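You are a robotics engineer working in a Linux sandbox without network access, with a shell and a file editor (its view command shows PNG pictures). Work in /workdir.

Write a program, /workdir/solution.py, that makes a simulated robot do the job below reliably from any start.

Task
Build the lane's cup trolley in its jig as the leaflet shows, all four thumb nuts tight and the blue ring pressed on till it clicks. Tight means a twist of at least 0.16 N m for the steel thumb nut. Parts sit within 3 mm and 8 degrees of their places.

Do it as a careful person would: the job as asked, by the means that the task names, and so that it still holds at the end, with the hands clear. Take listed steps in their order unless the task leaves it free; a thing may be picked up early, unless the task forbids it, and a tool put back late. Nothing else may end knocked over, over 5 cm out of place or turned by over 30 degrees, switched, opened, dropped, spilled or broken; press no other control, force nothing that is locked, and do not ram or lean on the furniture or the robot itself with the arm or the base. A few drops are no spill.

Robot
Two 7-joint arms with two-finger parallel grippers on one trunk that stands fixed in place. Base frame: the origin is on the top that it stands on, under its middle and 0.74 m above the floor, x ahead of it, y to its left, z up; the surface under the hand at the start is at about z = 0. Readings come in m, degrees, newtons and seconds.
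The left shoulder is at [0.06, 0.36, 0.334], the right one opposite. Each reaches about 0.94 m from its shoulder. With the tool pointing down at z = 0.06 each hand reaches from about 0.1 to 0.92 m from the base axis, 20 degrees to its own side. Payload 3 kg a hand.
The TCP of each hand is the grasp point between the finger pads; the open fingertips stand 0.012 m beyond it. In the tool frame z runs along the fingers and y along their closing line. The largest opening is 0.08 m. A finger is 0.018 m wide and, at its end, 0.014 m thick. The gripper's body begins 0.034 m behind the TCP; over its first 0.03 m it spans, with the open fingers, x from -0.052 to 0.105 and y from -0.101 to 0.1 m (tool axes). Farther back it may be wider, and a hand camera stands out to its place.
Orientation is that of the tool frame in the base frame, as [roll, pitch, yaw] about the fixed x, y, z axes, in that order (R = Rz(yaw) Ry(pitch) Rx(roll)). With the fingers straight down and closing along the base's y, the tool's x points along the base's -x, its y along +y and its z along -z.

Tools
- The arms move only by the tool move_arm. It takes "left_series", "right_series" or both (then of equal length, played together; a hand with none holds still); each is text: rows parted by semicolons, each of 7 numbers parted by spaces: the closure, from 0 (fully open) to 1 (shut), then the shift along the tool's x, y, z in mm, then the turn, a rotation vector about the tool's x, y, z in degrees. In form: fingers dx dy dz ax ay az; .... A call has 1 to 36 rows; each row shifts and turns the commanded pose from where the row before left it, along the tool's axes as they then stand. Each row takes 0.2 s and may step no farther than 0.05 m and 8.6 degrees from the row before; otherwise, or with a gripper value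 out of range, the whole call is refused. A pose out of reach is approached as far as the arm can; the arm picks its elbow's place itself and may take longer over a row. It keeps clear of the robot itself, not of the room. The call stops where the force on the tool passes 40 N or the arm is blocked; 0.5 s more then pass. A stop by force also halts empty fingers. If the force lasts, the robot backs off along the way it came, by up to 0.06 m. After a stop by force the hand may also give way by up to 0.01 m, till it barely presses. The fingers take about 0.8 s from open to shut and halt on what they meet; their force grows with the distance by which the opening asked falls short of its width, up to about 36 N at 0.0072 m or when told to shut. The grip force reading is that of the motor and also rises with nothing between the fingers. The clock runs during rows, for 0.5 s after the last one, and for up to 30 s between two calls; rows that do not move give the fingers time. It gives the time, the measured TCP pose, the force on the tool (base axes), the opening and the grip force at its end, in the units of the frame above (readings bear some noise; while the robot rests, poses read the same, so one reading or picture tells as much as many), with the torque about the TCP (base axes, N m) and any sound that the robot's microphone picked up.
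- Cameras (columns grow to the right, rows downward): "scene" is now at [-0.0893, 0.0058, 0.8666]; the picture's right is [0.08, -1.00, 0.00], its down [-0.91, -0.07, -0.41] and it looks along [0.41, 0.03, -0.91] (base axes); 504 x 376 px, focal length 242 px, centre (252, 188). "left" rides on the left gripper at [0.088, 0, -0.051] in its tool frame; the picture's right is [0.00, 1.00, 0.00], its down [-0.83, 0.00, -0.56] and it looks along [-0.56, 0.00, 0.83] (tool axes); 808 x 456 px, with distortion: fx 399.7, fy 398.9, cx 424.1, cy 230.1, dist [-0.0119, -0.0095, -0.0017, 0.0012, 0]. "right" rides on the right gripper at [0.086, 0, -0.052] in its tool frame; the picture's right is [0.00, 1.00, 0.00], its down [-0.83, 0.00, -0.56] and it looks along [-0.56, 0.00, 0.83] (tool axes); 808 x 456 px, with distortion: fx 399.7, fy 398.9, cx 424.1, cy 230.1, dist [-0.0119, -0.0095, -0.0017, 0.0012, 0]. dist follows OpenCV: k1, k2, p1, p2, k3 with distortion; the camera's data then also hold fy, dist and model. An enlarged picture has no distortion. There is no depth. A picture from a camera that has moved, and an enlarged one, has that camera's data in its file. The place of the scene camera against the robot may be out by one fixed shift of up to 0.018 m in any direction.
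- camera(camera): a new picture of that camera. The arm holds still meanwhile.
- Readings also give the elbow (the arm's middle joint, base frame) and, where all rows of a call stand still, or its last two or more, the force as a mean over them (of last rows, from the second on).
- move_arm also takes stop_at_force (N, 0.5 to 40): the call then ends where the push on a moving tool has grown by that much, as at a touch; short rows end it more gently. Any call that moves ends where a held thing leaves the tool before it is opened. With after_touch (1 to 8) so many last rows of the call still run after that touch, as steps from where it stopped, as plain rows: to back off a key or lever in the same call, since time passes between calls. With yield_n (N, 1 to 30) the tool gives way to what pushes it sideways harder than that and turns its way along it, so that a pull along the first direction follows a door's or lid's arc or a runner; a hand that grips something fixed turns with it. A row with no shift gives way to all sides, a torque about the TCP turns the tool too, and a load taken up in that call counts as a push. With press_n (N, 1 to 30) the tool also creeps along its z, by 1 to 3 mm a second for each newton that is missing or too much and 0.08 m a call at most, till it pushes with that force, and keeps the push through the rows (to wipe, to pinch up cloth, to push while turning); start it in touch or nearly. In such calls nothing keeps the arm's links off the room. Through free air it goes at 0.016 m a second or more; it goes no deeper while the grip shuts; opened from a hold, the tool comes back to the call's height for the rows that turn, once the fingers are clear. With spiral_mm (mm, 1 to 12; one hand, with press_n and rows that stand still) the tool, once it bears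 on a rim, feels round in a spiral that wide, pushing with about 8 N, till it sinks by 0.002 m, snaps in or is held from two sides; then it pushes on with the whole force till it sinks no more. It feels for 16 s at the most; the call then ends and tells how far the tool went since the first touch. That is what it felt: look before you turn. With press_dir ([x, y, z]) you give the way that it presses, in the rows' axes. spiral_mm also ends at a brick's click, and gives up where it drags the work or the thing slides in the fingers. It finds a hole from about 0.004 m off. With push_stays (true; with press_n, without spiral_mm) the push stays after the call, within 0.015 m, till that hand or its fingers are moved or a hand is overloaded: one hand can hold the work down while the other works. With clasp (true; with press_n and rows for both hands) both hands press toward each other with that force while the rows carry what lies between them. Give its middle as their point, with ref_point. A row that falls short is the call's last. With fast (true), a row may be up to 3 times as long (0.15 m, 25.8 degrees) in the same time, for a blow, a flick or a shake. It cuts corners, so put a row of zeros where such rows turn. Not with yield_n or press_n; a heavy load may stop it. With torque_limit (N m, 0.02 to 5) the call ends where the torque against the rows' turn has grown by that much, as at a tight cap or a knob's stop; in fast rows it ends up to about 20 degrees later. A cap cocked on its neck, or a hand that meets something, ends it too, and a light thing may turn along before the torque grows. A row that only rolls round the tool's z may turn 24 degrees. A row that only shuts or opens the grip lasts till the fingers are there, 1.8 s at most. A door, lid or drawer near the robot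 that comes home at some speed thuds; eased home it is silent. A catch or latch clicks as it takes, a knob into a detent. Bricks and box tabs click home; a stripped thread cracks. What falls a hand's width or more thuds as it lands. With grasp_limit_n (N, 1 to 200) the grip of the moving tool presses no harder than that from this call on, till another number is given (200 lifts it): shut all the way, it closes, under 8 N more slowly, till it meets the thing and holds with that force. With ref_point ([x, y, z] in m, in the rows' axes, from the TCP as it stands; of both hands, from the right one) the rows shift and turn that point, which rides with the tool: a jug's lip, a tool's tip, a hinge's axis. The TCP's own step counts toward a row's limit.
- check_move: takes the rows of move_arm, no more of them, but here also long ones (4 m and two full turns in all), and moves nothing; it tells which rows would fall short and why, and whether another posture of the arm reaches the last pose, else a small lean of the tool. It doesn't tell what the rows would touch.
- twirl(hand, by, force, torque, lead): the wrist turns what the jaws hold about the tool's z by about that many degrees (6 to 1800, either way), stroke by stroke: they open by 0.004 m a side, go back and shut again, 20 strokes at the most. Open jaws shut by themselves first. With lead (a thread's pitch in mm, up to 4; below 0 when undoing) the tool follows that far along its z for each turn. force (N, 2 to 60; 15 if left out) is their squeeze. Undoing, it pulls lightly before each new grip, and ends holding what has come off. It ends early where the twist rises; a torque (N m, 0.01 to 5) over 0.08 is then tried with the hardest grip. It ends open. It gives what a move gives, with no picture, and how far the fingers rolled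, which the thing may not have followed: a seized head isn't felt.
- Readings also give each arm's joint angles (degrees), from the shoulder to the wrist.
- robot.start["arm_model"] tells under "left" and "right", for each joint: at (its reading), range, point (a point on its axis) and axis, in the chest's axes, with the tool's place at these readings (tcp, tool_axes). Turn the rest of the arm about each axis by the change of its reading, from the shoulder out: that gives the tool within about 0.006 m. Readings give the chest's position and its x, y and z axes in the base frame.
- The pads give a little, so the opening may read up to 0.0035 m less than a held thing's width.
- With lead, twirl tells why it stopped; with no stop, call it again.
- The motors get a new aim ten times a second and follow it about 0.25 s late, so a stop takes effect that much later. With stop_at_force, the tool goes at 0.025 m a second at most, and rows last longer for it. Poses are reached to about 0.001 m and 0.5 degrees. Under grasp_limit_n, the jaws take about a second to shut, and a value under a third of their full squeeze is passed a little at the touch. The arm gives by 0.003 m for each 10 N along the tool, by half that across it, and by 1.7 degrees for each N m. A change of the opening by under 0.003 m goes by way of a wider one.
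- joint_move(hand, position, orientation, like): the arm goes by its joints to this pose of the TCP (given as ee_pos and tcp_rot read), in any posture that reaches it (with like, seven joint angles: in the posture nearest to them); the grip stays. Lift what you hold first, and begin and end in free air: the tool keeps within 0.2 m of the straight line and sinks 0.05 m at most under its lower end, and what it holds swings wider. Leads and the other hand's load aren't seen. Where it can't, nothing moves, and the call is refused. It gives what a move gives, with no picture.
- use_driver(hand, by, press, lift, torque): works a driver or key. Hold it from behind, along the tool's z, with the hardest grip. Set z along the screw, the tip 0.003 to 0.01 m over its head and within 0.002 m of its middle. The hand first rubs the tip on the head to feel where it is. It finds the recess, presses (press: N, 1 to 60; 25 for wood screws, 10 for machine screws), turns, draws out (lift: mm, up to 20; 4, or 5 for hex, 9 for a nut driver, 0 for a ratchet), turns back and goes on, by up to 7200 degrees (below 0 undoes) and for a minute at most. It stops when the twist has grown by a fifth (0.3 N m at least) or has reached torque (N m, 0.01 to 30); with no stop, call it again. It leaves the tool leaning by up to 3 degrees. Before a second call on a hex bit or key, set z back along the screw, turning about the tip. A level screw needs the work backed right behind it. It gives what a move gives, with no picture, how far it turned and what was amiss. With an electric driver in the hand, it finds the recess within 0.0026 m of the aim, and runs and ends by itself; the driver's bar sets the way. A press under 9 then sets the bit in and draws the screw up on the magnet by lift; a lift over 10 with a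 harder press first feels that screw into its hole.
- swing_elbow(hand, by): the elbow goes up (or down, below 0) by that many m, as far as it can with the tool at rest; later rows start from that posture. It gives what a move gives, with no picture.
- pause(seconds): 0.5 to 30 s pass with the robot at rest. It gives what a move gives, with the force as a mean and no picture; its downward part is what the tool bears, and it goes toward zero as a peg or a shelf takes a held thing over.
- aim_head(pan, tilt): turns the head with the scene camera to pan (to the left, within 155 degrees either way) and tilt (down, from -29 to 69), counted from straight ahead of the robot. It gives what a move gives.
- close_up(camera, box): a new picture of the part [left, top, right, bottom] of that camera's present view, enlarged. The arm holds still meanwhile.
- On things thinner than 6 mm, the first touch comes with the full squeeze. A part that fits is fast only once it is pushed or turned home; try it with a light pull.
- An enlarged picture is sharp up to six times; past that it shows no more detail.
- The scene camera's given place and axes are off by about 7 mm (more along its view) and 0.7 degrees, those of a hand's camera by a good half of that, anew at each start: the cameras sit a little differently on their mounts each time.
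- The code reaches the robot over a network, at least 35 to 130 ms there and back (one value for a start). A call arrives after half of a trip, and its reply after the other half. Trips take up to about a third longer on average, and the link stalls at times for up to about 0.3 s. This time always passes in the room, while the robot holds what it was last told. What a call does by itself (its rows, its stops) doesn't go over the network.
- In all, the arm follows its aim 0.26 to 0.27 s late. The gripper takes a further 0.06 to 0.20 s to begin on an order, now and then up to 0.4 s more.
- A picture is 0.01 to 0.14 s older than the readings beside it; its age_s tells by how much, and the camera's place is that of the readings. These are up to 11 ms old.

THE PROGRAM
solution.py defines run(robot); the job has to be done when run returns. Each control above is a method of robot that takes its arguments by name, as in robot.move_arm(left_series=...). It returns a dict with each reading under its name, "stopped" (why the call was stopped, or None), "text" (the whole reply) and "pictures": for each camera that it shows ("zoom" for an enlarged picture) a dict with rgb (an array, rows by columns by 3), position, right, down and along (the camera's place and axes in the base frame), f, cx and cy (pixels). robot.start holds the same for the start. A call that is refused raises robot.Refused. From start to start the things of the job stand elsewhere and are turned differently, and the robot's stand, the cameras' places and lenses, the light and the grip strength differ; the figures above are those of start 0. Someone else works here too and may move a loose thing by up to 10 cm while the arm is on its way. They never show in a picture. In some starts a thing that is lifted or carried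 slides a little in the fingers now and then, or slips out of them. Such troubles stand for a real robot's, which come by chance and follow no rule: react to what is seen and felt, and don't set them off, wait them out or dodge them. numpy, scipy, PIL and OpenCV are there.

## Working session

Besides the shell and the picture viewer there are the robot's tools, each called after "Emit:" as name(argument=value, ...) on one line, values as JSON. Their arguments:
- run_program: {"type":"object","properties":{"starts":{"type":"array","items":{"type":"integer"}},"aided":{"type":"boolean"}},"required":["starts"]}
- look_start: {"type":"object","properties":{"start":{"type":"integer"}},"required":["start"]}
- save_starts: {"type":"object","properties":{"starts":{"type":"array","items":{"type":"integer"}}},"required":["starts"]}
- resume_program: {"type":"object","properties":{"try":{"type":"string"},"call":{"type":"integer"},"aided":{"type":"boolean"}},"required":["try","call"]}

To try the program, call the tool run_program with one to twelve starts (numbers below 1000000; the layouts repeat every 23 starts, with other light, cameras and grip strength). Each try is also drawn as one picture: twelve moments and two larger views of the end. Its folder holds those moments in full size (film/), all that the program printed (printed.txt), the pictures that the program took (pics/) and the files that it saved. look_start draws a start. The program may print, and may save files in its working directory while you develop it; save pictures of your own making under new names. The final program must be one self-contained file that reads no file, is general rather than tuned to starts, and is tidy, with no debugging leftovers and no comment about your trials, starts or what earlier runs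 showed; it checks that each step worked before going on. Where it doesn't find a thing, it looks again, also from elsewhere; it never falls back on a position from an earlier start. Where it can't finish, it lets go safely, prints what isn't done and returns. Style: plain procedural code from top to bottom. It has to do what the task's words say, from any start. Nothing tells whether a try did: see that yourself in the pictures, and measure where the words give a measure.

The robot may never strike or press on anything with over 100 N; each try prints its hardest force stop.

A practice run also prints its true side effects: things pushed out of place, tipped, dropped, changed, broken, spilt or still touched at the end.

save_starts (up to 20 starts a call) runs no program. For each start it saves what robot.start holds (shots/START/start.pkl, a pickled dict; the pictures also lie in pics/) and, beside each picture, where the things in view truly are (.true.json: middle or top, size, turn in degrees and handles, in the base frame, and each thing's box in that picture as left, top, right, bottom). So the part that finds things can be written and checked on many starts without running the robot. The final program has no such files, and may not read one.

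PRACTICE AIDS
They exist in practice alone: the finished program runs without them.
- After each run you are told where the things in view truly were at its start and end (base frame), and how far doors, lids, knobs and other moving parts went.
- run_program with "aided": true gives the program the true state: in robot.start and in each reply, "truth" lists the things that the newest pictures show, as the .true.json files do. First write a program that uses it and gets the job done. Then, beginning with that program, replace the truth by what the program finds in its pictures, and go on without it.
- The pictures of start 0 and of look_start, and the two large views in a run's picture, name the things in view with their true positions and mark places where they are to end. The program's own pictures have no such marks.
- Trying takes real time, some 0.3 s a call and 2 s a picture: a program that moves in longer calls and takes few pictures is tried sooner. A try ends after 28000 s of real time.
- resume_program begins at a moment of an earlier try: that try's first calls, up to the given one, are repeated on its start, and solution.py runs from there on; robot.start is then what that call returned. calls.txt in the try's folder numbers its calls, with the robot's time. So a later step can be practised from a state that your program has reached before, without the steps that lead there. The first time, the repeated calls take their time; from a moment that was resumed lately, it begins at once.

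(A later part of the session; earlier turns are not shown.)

Emit:
run_program(starts=[1,3,4,5,7,8,9,10,11,12,13,14], aided=true)

```text
start 1: the program ran to its end; ended at 336 s after 306 calls; force stops 0; side effects: none; picture: runs/028_start1/film.png
truly, at the start (base frame, m): guide wheel middle [0.413, 0.028, 0.007], turned 53.0 degrees; guide wheel middle [0.349, 0.102, 0.007], turned -78.0 degrees; guide wheel middle [0.2, 0.044, 0.007], turned -72.0 degrees; guide wheel middle [0.115, 0.021, 0.007], turned -73.0 degrees; belt clamp middle [0.162, 0.096, 0.008], turned -52.0 degrees; trolley deck middle [0.522, -0.267, 0.014], turned -54.0 degrees; steel thumb nut middle [0.654, -0.205, 0.007], turned -5.0 degrees; steel thumb nut middle [0.47, -0.047, 0.007], turned 64.0 degrees; steel thumb nut middle [0.654, -0.336, 0.007], turned 1.0 degrees; cup ring middle [0.308, -0.274, 0.011], turned -87.0 degrees; leaflet middle [0.61, 0.045, 0.133], turned -46.0 degrees; trolley chassis middle [0.368, -0.127, 0.034], turned -45.0 degrees
truly, at the end (base frame, m): guide wheel middle [0.413, 0.028, 0.007], turned 53.0 degrees; brass bush middle [0.123, -0.227, 0.013], turned 158.0 degrees; guide wheel middle [0.349, 0.102, 0.007], turned -78.0 degrees; guide wheel middle [0.2, 0.044, 0.007], turned -72.0 degrees; guide wheel middle [0.115, 0.021, 0.007], turned -73.0 degrees; belt clamp middle [0.375, -0.121, 0.024], turned -45.0 degrees; trolley deck middle [0.522, -0.267, 0.014], turned -54.0 degrees; steel thumb nut middle [0.654, -0.205, 0.007], turned -5.0 degrees; steel thumb nut middle [0.654, -0.336, 0.007], turned 1.0 degrees; cup ring middle [0.308, -0.274, 0.011], turned -87.0 degrees; trolley chassis middle [0.368, -0.127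, 0.034], turned -45.0 degrees
Stopped: the bush can't be picked up
Not done: bush, wheel, wheel, wheel, wheel, deck, nut, nut, nut, nut, ring

start 3: the program ran to its end; ended at 941 s after 545 calls; force stops 0; side effects: none; picture: runs/028_start3/film.png
truly, at the start (base frame, m): brass bush middle [0.426, 0.25, 0.013], turned 74.0 degrees; guide wheel middle [0.518, 0.25, 0.007], turned -95.0 degrees; guide wheel middle [0.417, 0.341, 0.007], turned -124.0 degrees; guide wheel middle [0.47, 0.01, 0.007], turned 135.0 degrees; brass bush middle [0.45, 0.307, 0.013], turned -82.0 degrees; guide wheel middle [0.492, 0.082, 0.007], turned -46.0 degrees; belt clamp middle [0.619, 0.393, 0.008], turned -45.0 degrees; sensor tag middle [0.647, 0.177, 0.01], turned -37.0 degrees; trolley deck middle [0.313, -0.049, 0.017], turned -81.0 degrees; steel thumb nut middle [0.31, 0.179, 0.007], turned -109.0 degrees; steel thumb nut middle [0.22, 0.133, 0.007], turned 20.0 degrees; steel thumb nut middle [0.2, 0.073, 0.007], turned -54.0 degrees; steel thumb nut middle [0.271, 0.263, 0.007], turned 80.0 degrees; cup ring middle [0.139, -0.007, 0.011], turned -136.0 degrees; leaflet middle [0.579, -0.083, 0.133], turned -135.0 degrees; trolley chassis middle [0.368, 0.127, 0.034], turned -135.0 degrees
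truly, at the end (base frame, m): brass bush middle [0.428, 0.147, 0.029], turned 71.0 degrees; guide wheel middle [0.388, 0.188, 0.029], turned -108.0 degrees; guide wheel middle [0.307, 0.109, 0.029], turned -155.0 degrees; guide wheel middle [0.428, 0.148, 0.029], turned 166.0 degrees; brass bush middle [0.349, 0.068, 0.029], turned -111.0 degrees; guide wheel middle [0.349, 0.068, 0.029], turned -75.0 degrees; belt clamp middle [0.374, 0.121, 0.024], turned -135.0 degrees; sensor tag middle [0.351, 0.145, 0.026], turned -7.0 degrees; trolley deck middle [0.367, 0.128, 0.049], turned -135.0 degrees; steel thumb nut middle [0.387, 0.188, 0.054], turned -37.0 degrees; steel thumb nut middle [0.349, 0.068, 0.054], turned 14.0 degrees; steel thumb nut middle [0.428, 0.147, 0.054], turned 94.0 degrees; steel thumb nut middle [0.308, 0.109, 0.054], turned -14.0 degrees; cup ring middle [0.367, 0.128, 0.058], turned -91.0 degrees

start 4: the program ran to its end; ended at 1028 s after 648 calls; force stops 3, the hardest at 40 N; side effects: none; picture: runs/028_start4/film.png
truly, at the start (base frame, m): guide wheel middle [0.519, 0.255, 0.007], turned 96.0 degrees; brass bush middle [0.458, 0.073, 0.013], turned 61.0 degrees; brass bush middle [0.491, 0.046, 0.013], turned -148.0 degrees; guide wheel middle [0.578, 0.463, 0.007], turned -37.0 degrees; brass bush middle [0.425, 0.018, 0.013], turned -45.0 degrees; guide wheel middle [0.523, 0.111, 0.007], turned 85.0 degrees; belt clamp middle [0.56, 0.204, 0.008], turned -85.0 degrees; sensor tag middle [0.658, 0.251, 0.01], turned -89.0 degrees; trolley deck middle [0.178, 0.23, 0.008], turned -79.0 degrees; steel thumb nut middle [0.493, 0.162, 0.007], turned 148.0 degrees; cup ring middle [0.15, 0.042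, 0.011], turned 176.0 degrees; leaflet middle [0.572, -0.077, 0.133], turned -135.0 degrees; trolley chassis middle [0.368, 0.127, 0.034], turned -135.0 degrees
truly, at the end (base frame, m): guide wheel middle [0.348, 0.067, 0.029], turned 19.0 degrees; brass bush middle [0.348, 0.067, 0.029], turned 35.0 degrees; guide wheel middle [0.306, 0.109, 0.029], turned -19.0 degrees; brass bush middle [0.427, 0.147, 0.029], turned -157.0 degrees; guide wheel middle [0.386, 0.188, 0.029], turned -83.0 degrees; guide wheel middle [0.427, 0.147, 0.029], turned 129.0 degrees; belt clamp middle [0.374, 0.121, 0.024], turned -135.0 degrees; sensor tag middle [0.35, 0.145, 0.026], turned -30.0 degrees; trolley deck middle [0.367, 0.127, 0.049], turned -135.0 degrees; steel thumb nut middle [0.386, 0.187, 0.054], turned -7.0 degrees; steel thumb nut middle [0.019, -0.05, 0.011], turned -123.0 degrees; steel thumb nut middle [0.427, 0.146, 0.054], turned 25.0 degrees; steel thumb nut middle [0.348, 0.067, 0.054], turned 85.0 degrees; cup ring middle [0.15, 0.042, 0.011], turned 176.0 degrees; trolley chassis middle [0.367, 0.127, 0.034], turned -135.0 degrees
Stopped: no nut is to be seen
Not done: nut, ring

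start 5: the program ran to its end; ended at 917 s after 571 calls; force stops 1, the hardest at 40 N; side effects: none; picture: runs/028_start5/film.png
truly, at the start (base frame, m): guide wheel middle [0.157, 0.216, 0.007], turned 171.0 degrees; guide wheel middle [0.267, 0.179, 0.007], turned -158.0 degrees; guide wheel middle [0.2, 0.034, 0.007], turned 91.0 degrees; brass bush middle [0.462, -0.263, 0.013], turned 75.0 degrees; guide wheel middle [0.3, -0.176, 0.007], turned -8.0 degrees; belt clamp middle [0.246, -0.217, 0.008], turned 135.0 degrees; trolley deck middle [0.584, -0.26, 0.018], turned 135.0 degrees; steel thumb nut middle [0.476, -0.047, 0.007], turned -80.0 degrees; steel thumb nut middle [0.515, -0.119, 0.007], turned -45.0 degrees; steel thumb nut middle [0.515, -0.292, 0.007], turned 94.0 degrees; cup ring middle [0.451, -0.437, 0.011], turned -79.0 degrees; leaflet middle [0.606, 0.038, 0.133], turned -43.0 degrees; trolley chassis middle [0.368, -0.127, 0.034], turned -45.0 degrees
truly, at the end (base frame, m): guide wheel middle [0.388, -0.187, 0.029], turned 130.0 degrees; guide wheel middle [0.308, -0.109, 0.029], turned 173.0 degrees; guide wheel middle [0.428, -0.146, 0.029], turned 46.0 degrees; brass bush middle [0.387, -0.187, 0.029], turned 114.0 degrees; guide wheel middle [0.349, -0.068, 0.029], turned 22.0 degrees; trolley deck middle [0.367, -0.127, 0.049], turned 135.0 degrees; steel thumb nut middle [0.308, -0.108, 0.054], turned -164.0 degrees; steel thumb nut middle [0.428, -0.147, 0.054], turned 62.0 degrees; steel thumb nut middle [0.387, -0.188, 0.054], turned -105.0 degrees; steel thumb nut middle [0.349, -0.067, 0.054], turned -99.0 degrees; cup ring middle [0.367, -0.127, 0.058], turned -63.0 degrees

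start 7: the program ran to its end; ended at 1011 s after 602 calls; force stops 1, the hardest at 40 N; side effects: none; picture: runs/028_start7/film.png
truly, at the start (base frame, m): guide wheel middle [0.504, 0.149, 0.007], turned -120.0 degrees; brass bush middle [0.422, 0.366, 0.013], turned -40.0 degrees; guide wheel middle [0.345, 0.304, 0.007], turned -165.0 degrees; guide wheel middle [0.561, 0.209, 0.007], turned -180.0 degrees; brass bush middle [0.486, 0.368, 0.013], turned -49.0 degrees; guide wheel middle [0.629, 0.296, 0.007], turned -13.0 degrees; belt clamp middle [0.439, 0.284, 0.008], turned -102.0 degrees; sensor tag middle [0.525, 0.066, 0.01], turned -159.0 degrees; trolley deck middle [0.251, -0.028, 0.016], turned -156.0 degrees; steel thumb nut middle [0.375, -0.058, 0.007], turned 45.0 degrees; cup ring middle [0.108, -0.079, 0.011], turned -135.0 degrees; leaflet middle [0.572, -0.077, 0.133], turned -135.0 degrees; trolley chassis middle [0.368, 0.127, 0.034], turned -135.0 degrees
truly, at the end (base frame, m): guide wheel middle [0.348, 0.068, 0.029], turned 166.0 degrees; brass bush middle [0.386, 0.188, 0.029], turned -55.0 degrees; guide wheel middle [0.427, 0.147, 0.029], turned 166.0 degrees; guide wheel middle [0.386, 0.188, 0.029], turned -179.0 degrees; brass bush middle [0.308, 0.108, 0.029], turned -108.0 degrees; guide wheel middle [0.308, 0.108, 0.029], turned -57.0 degrees; belt clamp middle [0.374, 0.12, 0.024], turned -134.0 degrees; sensor tag middle [0.35, 0.144, 0.026], turned -145.0 degrees; trolley deck middle [0.367, 0.128, 0.049], turned -135.0 degrees; steel thumb nut middle [0.349, 0.067, 0.054], turned 154.0 degrees; steel thumb nut middle [0.428, 0.147, 0.054], turned -136.0 degrees; steel thumb nut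 middle [0.203, 0.392, 0.011], turned -177.0 degrees; steel thumb nut middle [0.386, 0.188, 0.054], turned -178.0 degrees; cup ring middle [0.108, -0.079, 0.011], turned -135.0 degrees; trolley chassis middle [0.368, 0.128, 0.034], turned -135.0 degrees
Stopped: the nut can't be picked up
Not done: nut, ring

start 8: the program ran to its end; ended at 183 s after 151 calls; force stops 0; side effects: none; picture: runs/028_start8/film.png
truly, at the start (base frame, m): guide wheel middle [0.45, 0.264, 0.007], turned 48.0 degrees; guide wheel middle [0.569, 0.286, 0.007], turned -138.0 degrees; brass bush middle [0.5, 0.25, 0.013], turned 130.0 degrees; guide wheel middle [0.5, 0.085, 0.007], turned 83.0 degrees; brass bush middle [0.53, 0.213, 0.013], turned -160.0 degrees; guide wheel middle [0.329, 0.275, 0.007], turned 13.0 degrees; belt clamp middle [0.585, 0.399, 0.008], turned 47.0 degrees; sensor tag middle [0.647, 0.203, 0.01], turned -40.0 degrees; trolley deck middle [0.185, -0.072, 0.014], turned -15.0 degrees; steel thumb nut middle [0.445, 0.002, 0.007], turned -64.0 degrees; steel thumb nut middle [0.049, 0.164, 0.007], turned -73.0 degrees; cup ring middle [0.186, 0.123, 0.011], turned 71.0 degrees; leaflet middle [0.598, -0.038, 0.133], turned -136.0 degrees; trolley chassis middle [0.368, 0.127, 0.034], turned -135.0 degrees
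truly, at the end (base frame, m): brass bush middle [0.323, 0.009, 0.013], turned -25.0 degrees; guide wheel middle [0.45, 0.264, 0.007], turned 48.0 degrees; brass bush middle [0.353, 0.416, 0.013], turned -104.0 degrees; guide wheel middle [0.569, 0.286, 0.007], turned -138.0 degrees; brass bush middle [0.5, 0.25, 0.013], turned 130.0 degrees; guide wheel middle [0.5, 0.085, 0.007], turned 83.0 degrees; brass bush middle [0.526, 0.243, 0.007], turned 174.0 degrees; guide wheel middle [0.329, 0.275, 0.007], turned 13.0 degrees; belt clamp middle [0.374, 0.121, 0.024], turned 45.0 degrees; sensor tag middle [0.351, 0.145, 0.026], turned -25.0 degrees; trolley deck middle [0.185, -0.072, 0.014], turned -15.0 degrees; steel thumb nut middle [0.247, 0.173, 0.007], turned 84.0 degrees; steel thumb nut middle [0.445, 0.002, 0.007], turned -64.0 degrees; steel thumb nut middle [0.128, 0.179, 0.007], turned 80.0 degrees; steel thumb nut middle [0.049, 0.164, 0.007], turned -73.0 degrees; cup ring middle [0.186, 0.123, 0.011], turned 71.0 degrees
Stopped: the bush can't be picked up
Not done: bush, bush, bush, bush, wheel, wheel, wheel, wheel, deck, nut, nut, nut, nut, ring

start 9: the program ran to its end; ended at 928 s after 537 calls; force stops 0; side effects: none; picture: runs/028_start9/film.png
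truly, at the start (base frame, m): brass bush middle [0.602, 0.252, 0.013], turned -25.0 degrees; guide wheel middle [0.522, 0.08, 0.007], turned -29.0 degrees; guide wheel middle [0.567, 0.203, 0.007], turned -62.0 degrees; brass bush middle [0.465, 0.252, 0.013], turned -88.0 degrees; guide wheel middle [0.664, 0.403, 0.007], turned -158.0 degrees; brass bush middle [0.554, 0.336, 0.013], turned -62.0 degrees; guide wheel middle [0.552, 0.405, 0.007], turned -2.0 degrees; belt clamp middle [0.319, 0.387, 0.008], turned -118.0 degrees; sensor tag middle [0.414, 0.27, 0.01], turned -165.0 degrees; trolley deck middle [0.256, -0.074, 0.018], turned -134.0 degrees; steel thumb nut middle [0.493, 0.037, 0.007], turned -30.0 degrees; steel thumb nut middle [0.407, 0.016, 0.007], turned -138.0 degrees; steel thumb nut middle [0.182, 0.001, 0.007], turned -19.0 degrees; steel thumb nut middle [0.148, -0.054, 0.007], turned 152.0 degrees; cup ring middle [0.161, 0.152, 0.011], turned -48.0 degrees; leaflet middle [0.58, -0.073, 0.133], turned -137.0 degrees
truly, at the end (base frame, m): brass bush middle [0.387, 0.188, 0.029], turned -40.0 degrees; guide wheel middle [0.348, 0.067, 0.029], turned -61.0 degrees; guide wheel middle [0.428, 0.146, 0.029], turned -62.0 degrees; brass bush middle [0.428, 0.147, 0.029], turned -94.0 degrees; guide wheel middle [0.307, 0.108, 0.029], turned 171.0 degrees; brass bush middle [0.349, 0.068, 0.029], turned -107.0 degrees; guide wheel middle [0.387, 0.187, 0.029], turned -46.0 degrees; sensor tag middle [0.351, 0.144, 0.026], turned -147.0 degrees; trolley deck middle [0.368, 0.127, 0.049], turned -135.0 degrees; steel thumb nut middle [0.308, 0.108, 0.054], turned 51.0 degrees; steel thumb nut middle [0.387, 0.187, 0.054], turned -179.0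 degrees; steel thumb nut middle [0.428, 0.146, 0.054], turned -108.0 degrees; steel thumb nut middle [0.348, 0.067, 0.054], turned 74.0 degrees; cup ring middle [0.368, 0.127, 0.058], turned -64.0 degrees

start 10: the program ran to its end; ended at 911 s after 569 calls; force stops 5, the hardest at 51 N; side effects: none; picture: runs/028_start10/film.png
truly, at the start (base frame, m): guide wheel middle [0.318, 0.342, 0.007], turned 63.0 degrees; brass bush middle [0.481, 0.375, 0.013], turned 94.0 degrees; guide wheel middle [0.601, 0.344, 0.007], turned -10.0 degrees; brass bush middle [0.528, 0.139, 0.013], turned 139.0 degrees; guide wheel middle [0.353, 0.271, 0.007], turned 179.0 degrees; guide wheel middle [0.523, 0.223, 0.007], turned 176.0 degrees; belt clamp middle [0.483, 0.318, 0.008], turned -48.0 degrees; sensor tag middle [0.495, 0.113, 0.01], turned 15.0 degrees; trolley deck middle [0.23, -0.107, 0.016], turned 45.0 degrees; cup ring middle [0.183, 0.182, 0.011], turned 26.0 degrees; leaflet middle [0.572, -0.077, 0.133], turned -135.0 degrees; trolley chassis middle [0.368, 0.127, 0.034], turned -135.0 degrees
truly, at the end (base frame, m): guide wheel middle [0.308, 0.107, 0.029], turned 61.0 degrees; brass bush middle [0.308, 0.108, 0.029], turned 35.0 degrees; guide wheel middle [0.428, 0.146, 0.029], turned -11.0 degrees; brass bush middle [0.429, 0.146, 0.029], turned 124.0 degrees; guide wheel middle [0.349, 0.066, 0.029], turned 117.0 degrees; belt clamp middle [0.375, 0.12, 0.024], turned -135.0 degrees; sensor tag middle [0.351, 0.144, 0.026], turned -34.0 degrees; trolley deck middle [0.369, 0.127, 0.049], turned 45.0 degrees; steel thumb nut middle [0.387, 0.187, 0.054], turned 178.0 degrees; steel thumb nut middle [0.428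, 0.146, 0.054], turned -25.0 degrees; steel thumb nut middle [0.349, 0.067, 0.054], turned 18.0 degrees; steel thumb nut middle [0.308, 0.108, 0.054], turned 68.0 degrees; cup ring middle [0.369, 0.127, 0.058], turned -19.0 degrees

start 11: the program ran to its end; ended at 841 s after 523 calls; force stops 0; side effects: none; picture: runs/028_start11/film.png
truly, at the start (base frame, m): guide wheel middle [0.396, 0.015, 0.007], turned 114.0 degrees; guide wheel middle [0.383, 0.467, 0.007], turned 162.0 degrees; brass bush middle [0.477, 0.276, 0.013], turned -76.0 degrees; guide wheel middle [0.651, 0.238, 0.007], turned -92.0 degrees; brass bush middle [0.501, 0.216, 0.013], turned 152.0 degrees; guide wheel middle [0.238, 0.242, 0.007], turned 112.0 degrees; belt clamp middle [0.59, 0.181, 0.008], turned 118.0 degrees; trolley deck middle [0.27, -0.007, 0.016], turned -49.0 degrees; steel thumb nut middle [0.37, -0.099, 0.007], turned 105.0 degrees; steel thumb nut middle [0.152, 0.118, 0.007], turned -128.0 degrees; steel thumb nut middle [0.4, -0.052, 0.007], turned -53.0 degrees; steel thumb nut middle [0.245, 0.152, 0.007], turned -26.0 degrees; cup ring middle [0.143, -0.054, 0.011], turned -166.0 degrees; leaflet middle [0.565, -0.088, 0.133], turned -135.0 degrees; trolley chassis middle [0.368, 0.127, 0.034], turned -135.0 degrees
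truly, at the end (base frame, m): guide wheel middle [0.348, 0.067, 0.029], turned 53.0 degrees; guide wheel middle [0.307, 0.108, 0.029], turned 86.0 degrees; brass bush middle [0.307, 0.108, 0.029], turned -124.0 degrees; guide wheel middle [0.428, 0.147, 0.029], turned -60.0 degrees; brass bush middle [0.387, 0.187, 0.029], turned 135.0 degrees; guide wheel middle [0.386, 0.188, 0.029], turned 97.0 degrees; belt clamp middle [0.374, 0.12, 0.024], turned 45.0 degrees; trolley deck middle [0.368, 0.127, 0.049], turned 45.0 degrees; steel thumb nut middle [0.428, 0.146, 0.054], turned 178.0 degrees; steel thumb nut middle [0.307, 0.109, 0.054], turned 151.0 degrees; steel thumb nut middle [0.348, 0.067, 0.054], turned 1.0 degrees; steel thumb nut middle [0.387, 0.187, 0.054], turned 117.0 degrees; cup ring middle [0.367, 0.127, 0.058], turned -106.0 degrees

start 12: the program ran to its end; ended at 711 s after 444 calls; force stops 1, the hardest at 40 N; side effects: none; picture: runs/028_start12/film.png
truly, at the start (base frame, m): brass bush middle [0.552, 0.448, 0.013], turned 12.0 degrees; guide wheel middle [0.46, 0.053, 0.007], turned 15.0 degrees; guide wheel middle [0.629, 0.214, 0.007], turned -4.0 degrees; guide wheel middle [0.516, 0.185, 0.007], turned -27.0 degrees; brass bush middle [0.563, 0.326, 0.013], turned -12.0 degrees; guide wheel middle [0.677, 0.252, 0.007], turned 46.0 degrees; belt clamp middle [0.533, 0.256, 0.008], turned 129.0 degrees; sensor tag middle [0.602, 0.352, 0.01], turned -48.0 degrees; trolley deck middle [0.279, -0.112, 0.018], turned -126.0 degrees; steel thumb nut middle [0.515, 0.09, 0.007], turned -83.0 degrees; cup ring middle [0.225, 0.014, 0.011], turned -124.0 degrees; leaflet middle [0.569, -0.071, 0.133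], turned -133.0 degrees; trolley chassis middle [0.368, 0.127, 0.034], turned -135.0 degrees
truly, at the end (base frame, m): brass bush middle [0.347, 0.067, 0.029], turned -37.0 degrees; guide wheel middle [0.428, 0.146, 0.029], turned 16.0 degrees; guide wheel middle [0.387, 0.187, 0.029], turned -8.0 degrees; guide wheel middle [0.347, 0.067, 0.029], turned -58.0 degrees; brass bush middle [0.428, 0.146, 0.029], turned -28.0 degrees; guide wheel middle [0.307, 0.108, 0.029], turned 15.0 degrees; belt clamp middle [0.374, 0.12, 0.024], turned 45.0 degrees; sensor tag middle [0.35, 0.145, 0.026], turned -168.0 degrees; trolley deck middle [0.367, 0.127, 0.049], turned -135.0 degrees; steel thumb nut middle [0.088, 0.008, 0.007], turned -69.0 degrees; steel thumb nut middle [0.428, 0.146, 0.054], turned -112.0 degrees; steel thumb nut middle [0.387, 0.187, 0.054], turned 22.0 degrees; steel thumb nut middle [0.348, 0.067, 0.054], turned -24.0 degrees; trolley chassis middle [0.367, 0.127, 0.034], turned -135.0 degrees; leaflet middle [0.569, -0.071, 0.133], turned -133.0 degrees
Stopped: the nut can't be picked up
Not done: nut, ring

start 13: the program ran to its end; ended at 947 s after 595 calls; force stops 0; side effects: none; picture: runs/028_start13/film.png
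truly, at the start (base frame, m): guide wheel middle [0.36, 0.282, 0.007], turned 141.0 degrees; brass bush middle [0.503, 0.21, 0.013], turned -45.0 degrees; guide wheel middle [0.395, 0.333, 0.007], turned -40.0 degrees; brass bush middle [0.49, 0.272, 0.013], turned 164.0 degrees; guide wheel middle [0.695, 0.16, 0.007], turned -169.0 degrees; brass bush middle [0.666, 0.291, 0.013], turned 153.0 degrees; guide wheel middle [0.58, 0.355, 0.007], turned 53.0 degrees; belt clamp middle [0.585, 0.281, 0.008], turned -44.0 degrees; trolley deck middle [0.487, 0.053, 0.008], turned 50.0 degrees; steel thumb nut middle [0.187, 0.236, 0.007], turned 18.0 degrees; steel thumb nut middle [0.205, 0.179, 0.007], turned 62.0 degrees; cup ring middle [0.199, 0.054, 0.011], turned 136.0 degrees; leaflet middle [0.568, -0.091, 0.133], turned -135.0 degrees; trolley chassis middle [0.368, 0.127, 0.034], turned -135.0 degrees
truly, at the end (base frame, m): guide wheel middle [0.428, 0.147, 0.029], turned 96.0 degrees; brass bush middle [0.348, 0.067, 0.029], turned -87.0 degrees; guide wheel middle [0.348, 0.068, 0.029], turned -131.0 degrees; brass bush middle [0.428, 0.146, 0.029], turned 135.0 degrees; guide wheel middle [0.307, 0.109, 0.029], turned 173.0 degrees; brass bush middle [0.387, 0.188, 0.029], turned 136.0 degrees; guide wheel middle [0.387, 0.188, 0.029], turned 38.0 degrees; belt clamp middle [0.374, 0.12, 0.024], turned -135.0 degrees; trolley deck middle [0.368, 0.128, 0.049], turned 45.0 degrees; steel thumb nut middle [0.308, 0.109, 0.054], turned -95.0 degrees; steel thumb nut middle [0.387, 0.187, 0.054], turned -2.0 degrees; steel thumb nut middle [0.428, 0.146, 0.054], turned -95.0 degrees; steel thumb nut middle [0.348, 0.067, 0.054], turned -71.0 degrees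; cup ring middle [0.368, 0.128, 0.058], turned 166.0 degrees

start 14: the program ran to its end; ended at 771 s after 509 calls; force stops 0; side effects: none; picture: runs/028_start14/film.png
truly, at the start (base frame, m): guide wheel middle [0.181, 0.179, 0.007], turned -2.0 degrees; guide wheel middle [0.503, 0.216, 0.007], turned -139.0 degrees; guide wheel middle [0.267, 0.215, 0.007], turned -84.0 degrees; brass bush middle [0.578, 0.319, 0.013], turned -158.0 degrees; guide wheel middle [0.52, 0.105, 0.007], turned 129.0 degrees; belt clamp middle [0.663, 0.402, 0.008], turned -56.0 degrees; sensor tag middle [0.549, 0.283, 0.01], turned 91.0 degrees; trolley deck middle [0.288, -0.085, 0.018], turned 34.0 degrees; steel thumb nut middle [0.23, 0.001, 0.007], turned -153.0 degrees; steel thumb nut middle [0.176, 0.276, 0.007], turned -149.0 degrees; steel thumb nut middle [0.179, -0.075, 0.007], turned 41.0 degrees; steel thumb nut middle [0.154, 0.046, 0.007], turned -49.0 degrees; cup ring middle [0.067, -0.112, 0.011], turned 171.0 degrees; leaflet middle [0.572, -0.077, 0.133], turned -135.0 degrees; trolley chassis middle [0.368, 0.127, 0.034], turned -135.0 degrees
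truly, at the end (base frame, m): guide wheel middle [0.308, 0.108, 0.029], turned -121.0 degrees; guide wheel middle [0.349, 0.066, 0.029], turned -153.0 degrees; brass bush middle [0.428, 0.146, 0.029], turned -173.0 degrees; guide wheel middle [0.429, 0.146, 0.029], turned 173.0 degrees; belt clamp middle [0.375, 0.12, 0.024], turned -135.0 degrees; sensor tag middle [0.351, 0.144, 0.026], turned -14.0 degrees; trolley deck middle [0.369, 0.127, 0.049], turned 45.0 degrees; steel thumb nut middle [0.428, 0.147, 0.054], turned -54.0 degrees; steel thumb nut middle [0.176, 0.276, 0.007], turned -149.0 degrees; steel thumb nut middle [0.387, 0.187, 0.054], turned 146.0 degrees; steel thumb nut middle [0.349, 0.067, 0.054], turned 92.0 degrees; cup ring middle [0.067, -0.112, 0.011], turned 171.0 degrees; trolley chassis middle [0.368, 0.127, 0.034], turned -135.0 degrees
Stopped: the nut can't be picked up
Not done: nut, ring
```

```bash
cd /workdir; ls; wc -l src/*.py; cat build.sh; cat dev/l.sh
```

```text
__pycache__
build.sh
dev
log.txt
pics
runs
shots
solution.py
src
start0
   76 src/10_head.py
  214 src/20_kin.py
  175 src/30_move.py
  234 src/40_see.py
  203 src/45_parts.py
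  126 src/50_look.py
  271 src/60_work.py
   17 src/70_run.py
 1316 total
#!/bin/sh
# build.sh dev [LAST] | final
cd /workdir
if [ "$1" = final ]; then cat src/[1-7]*.py | grep -v '# dev$' | sed 's/STEPS\[:LAST\]/STEPS/' > solution.py
else cat src/[1-6]*.py dev/spy.py src/7*.py | sed "s/^LAST=99/LAST=${2:-99}/" > solution.py; fi
python3 -m py_compile solution.py && python3 -m pyflakes solution.py 2>/dev/null; wc -l solution.py
#!/bin/sh
# l.sh RUN [from-pattern] [n]: short log
sed -e 's/np.float64//g; s/np.int64//g; s/, /,/g' runs/$1/log.txt | cut -c1-${W:-260}
```

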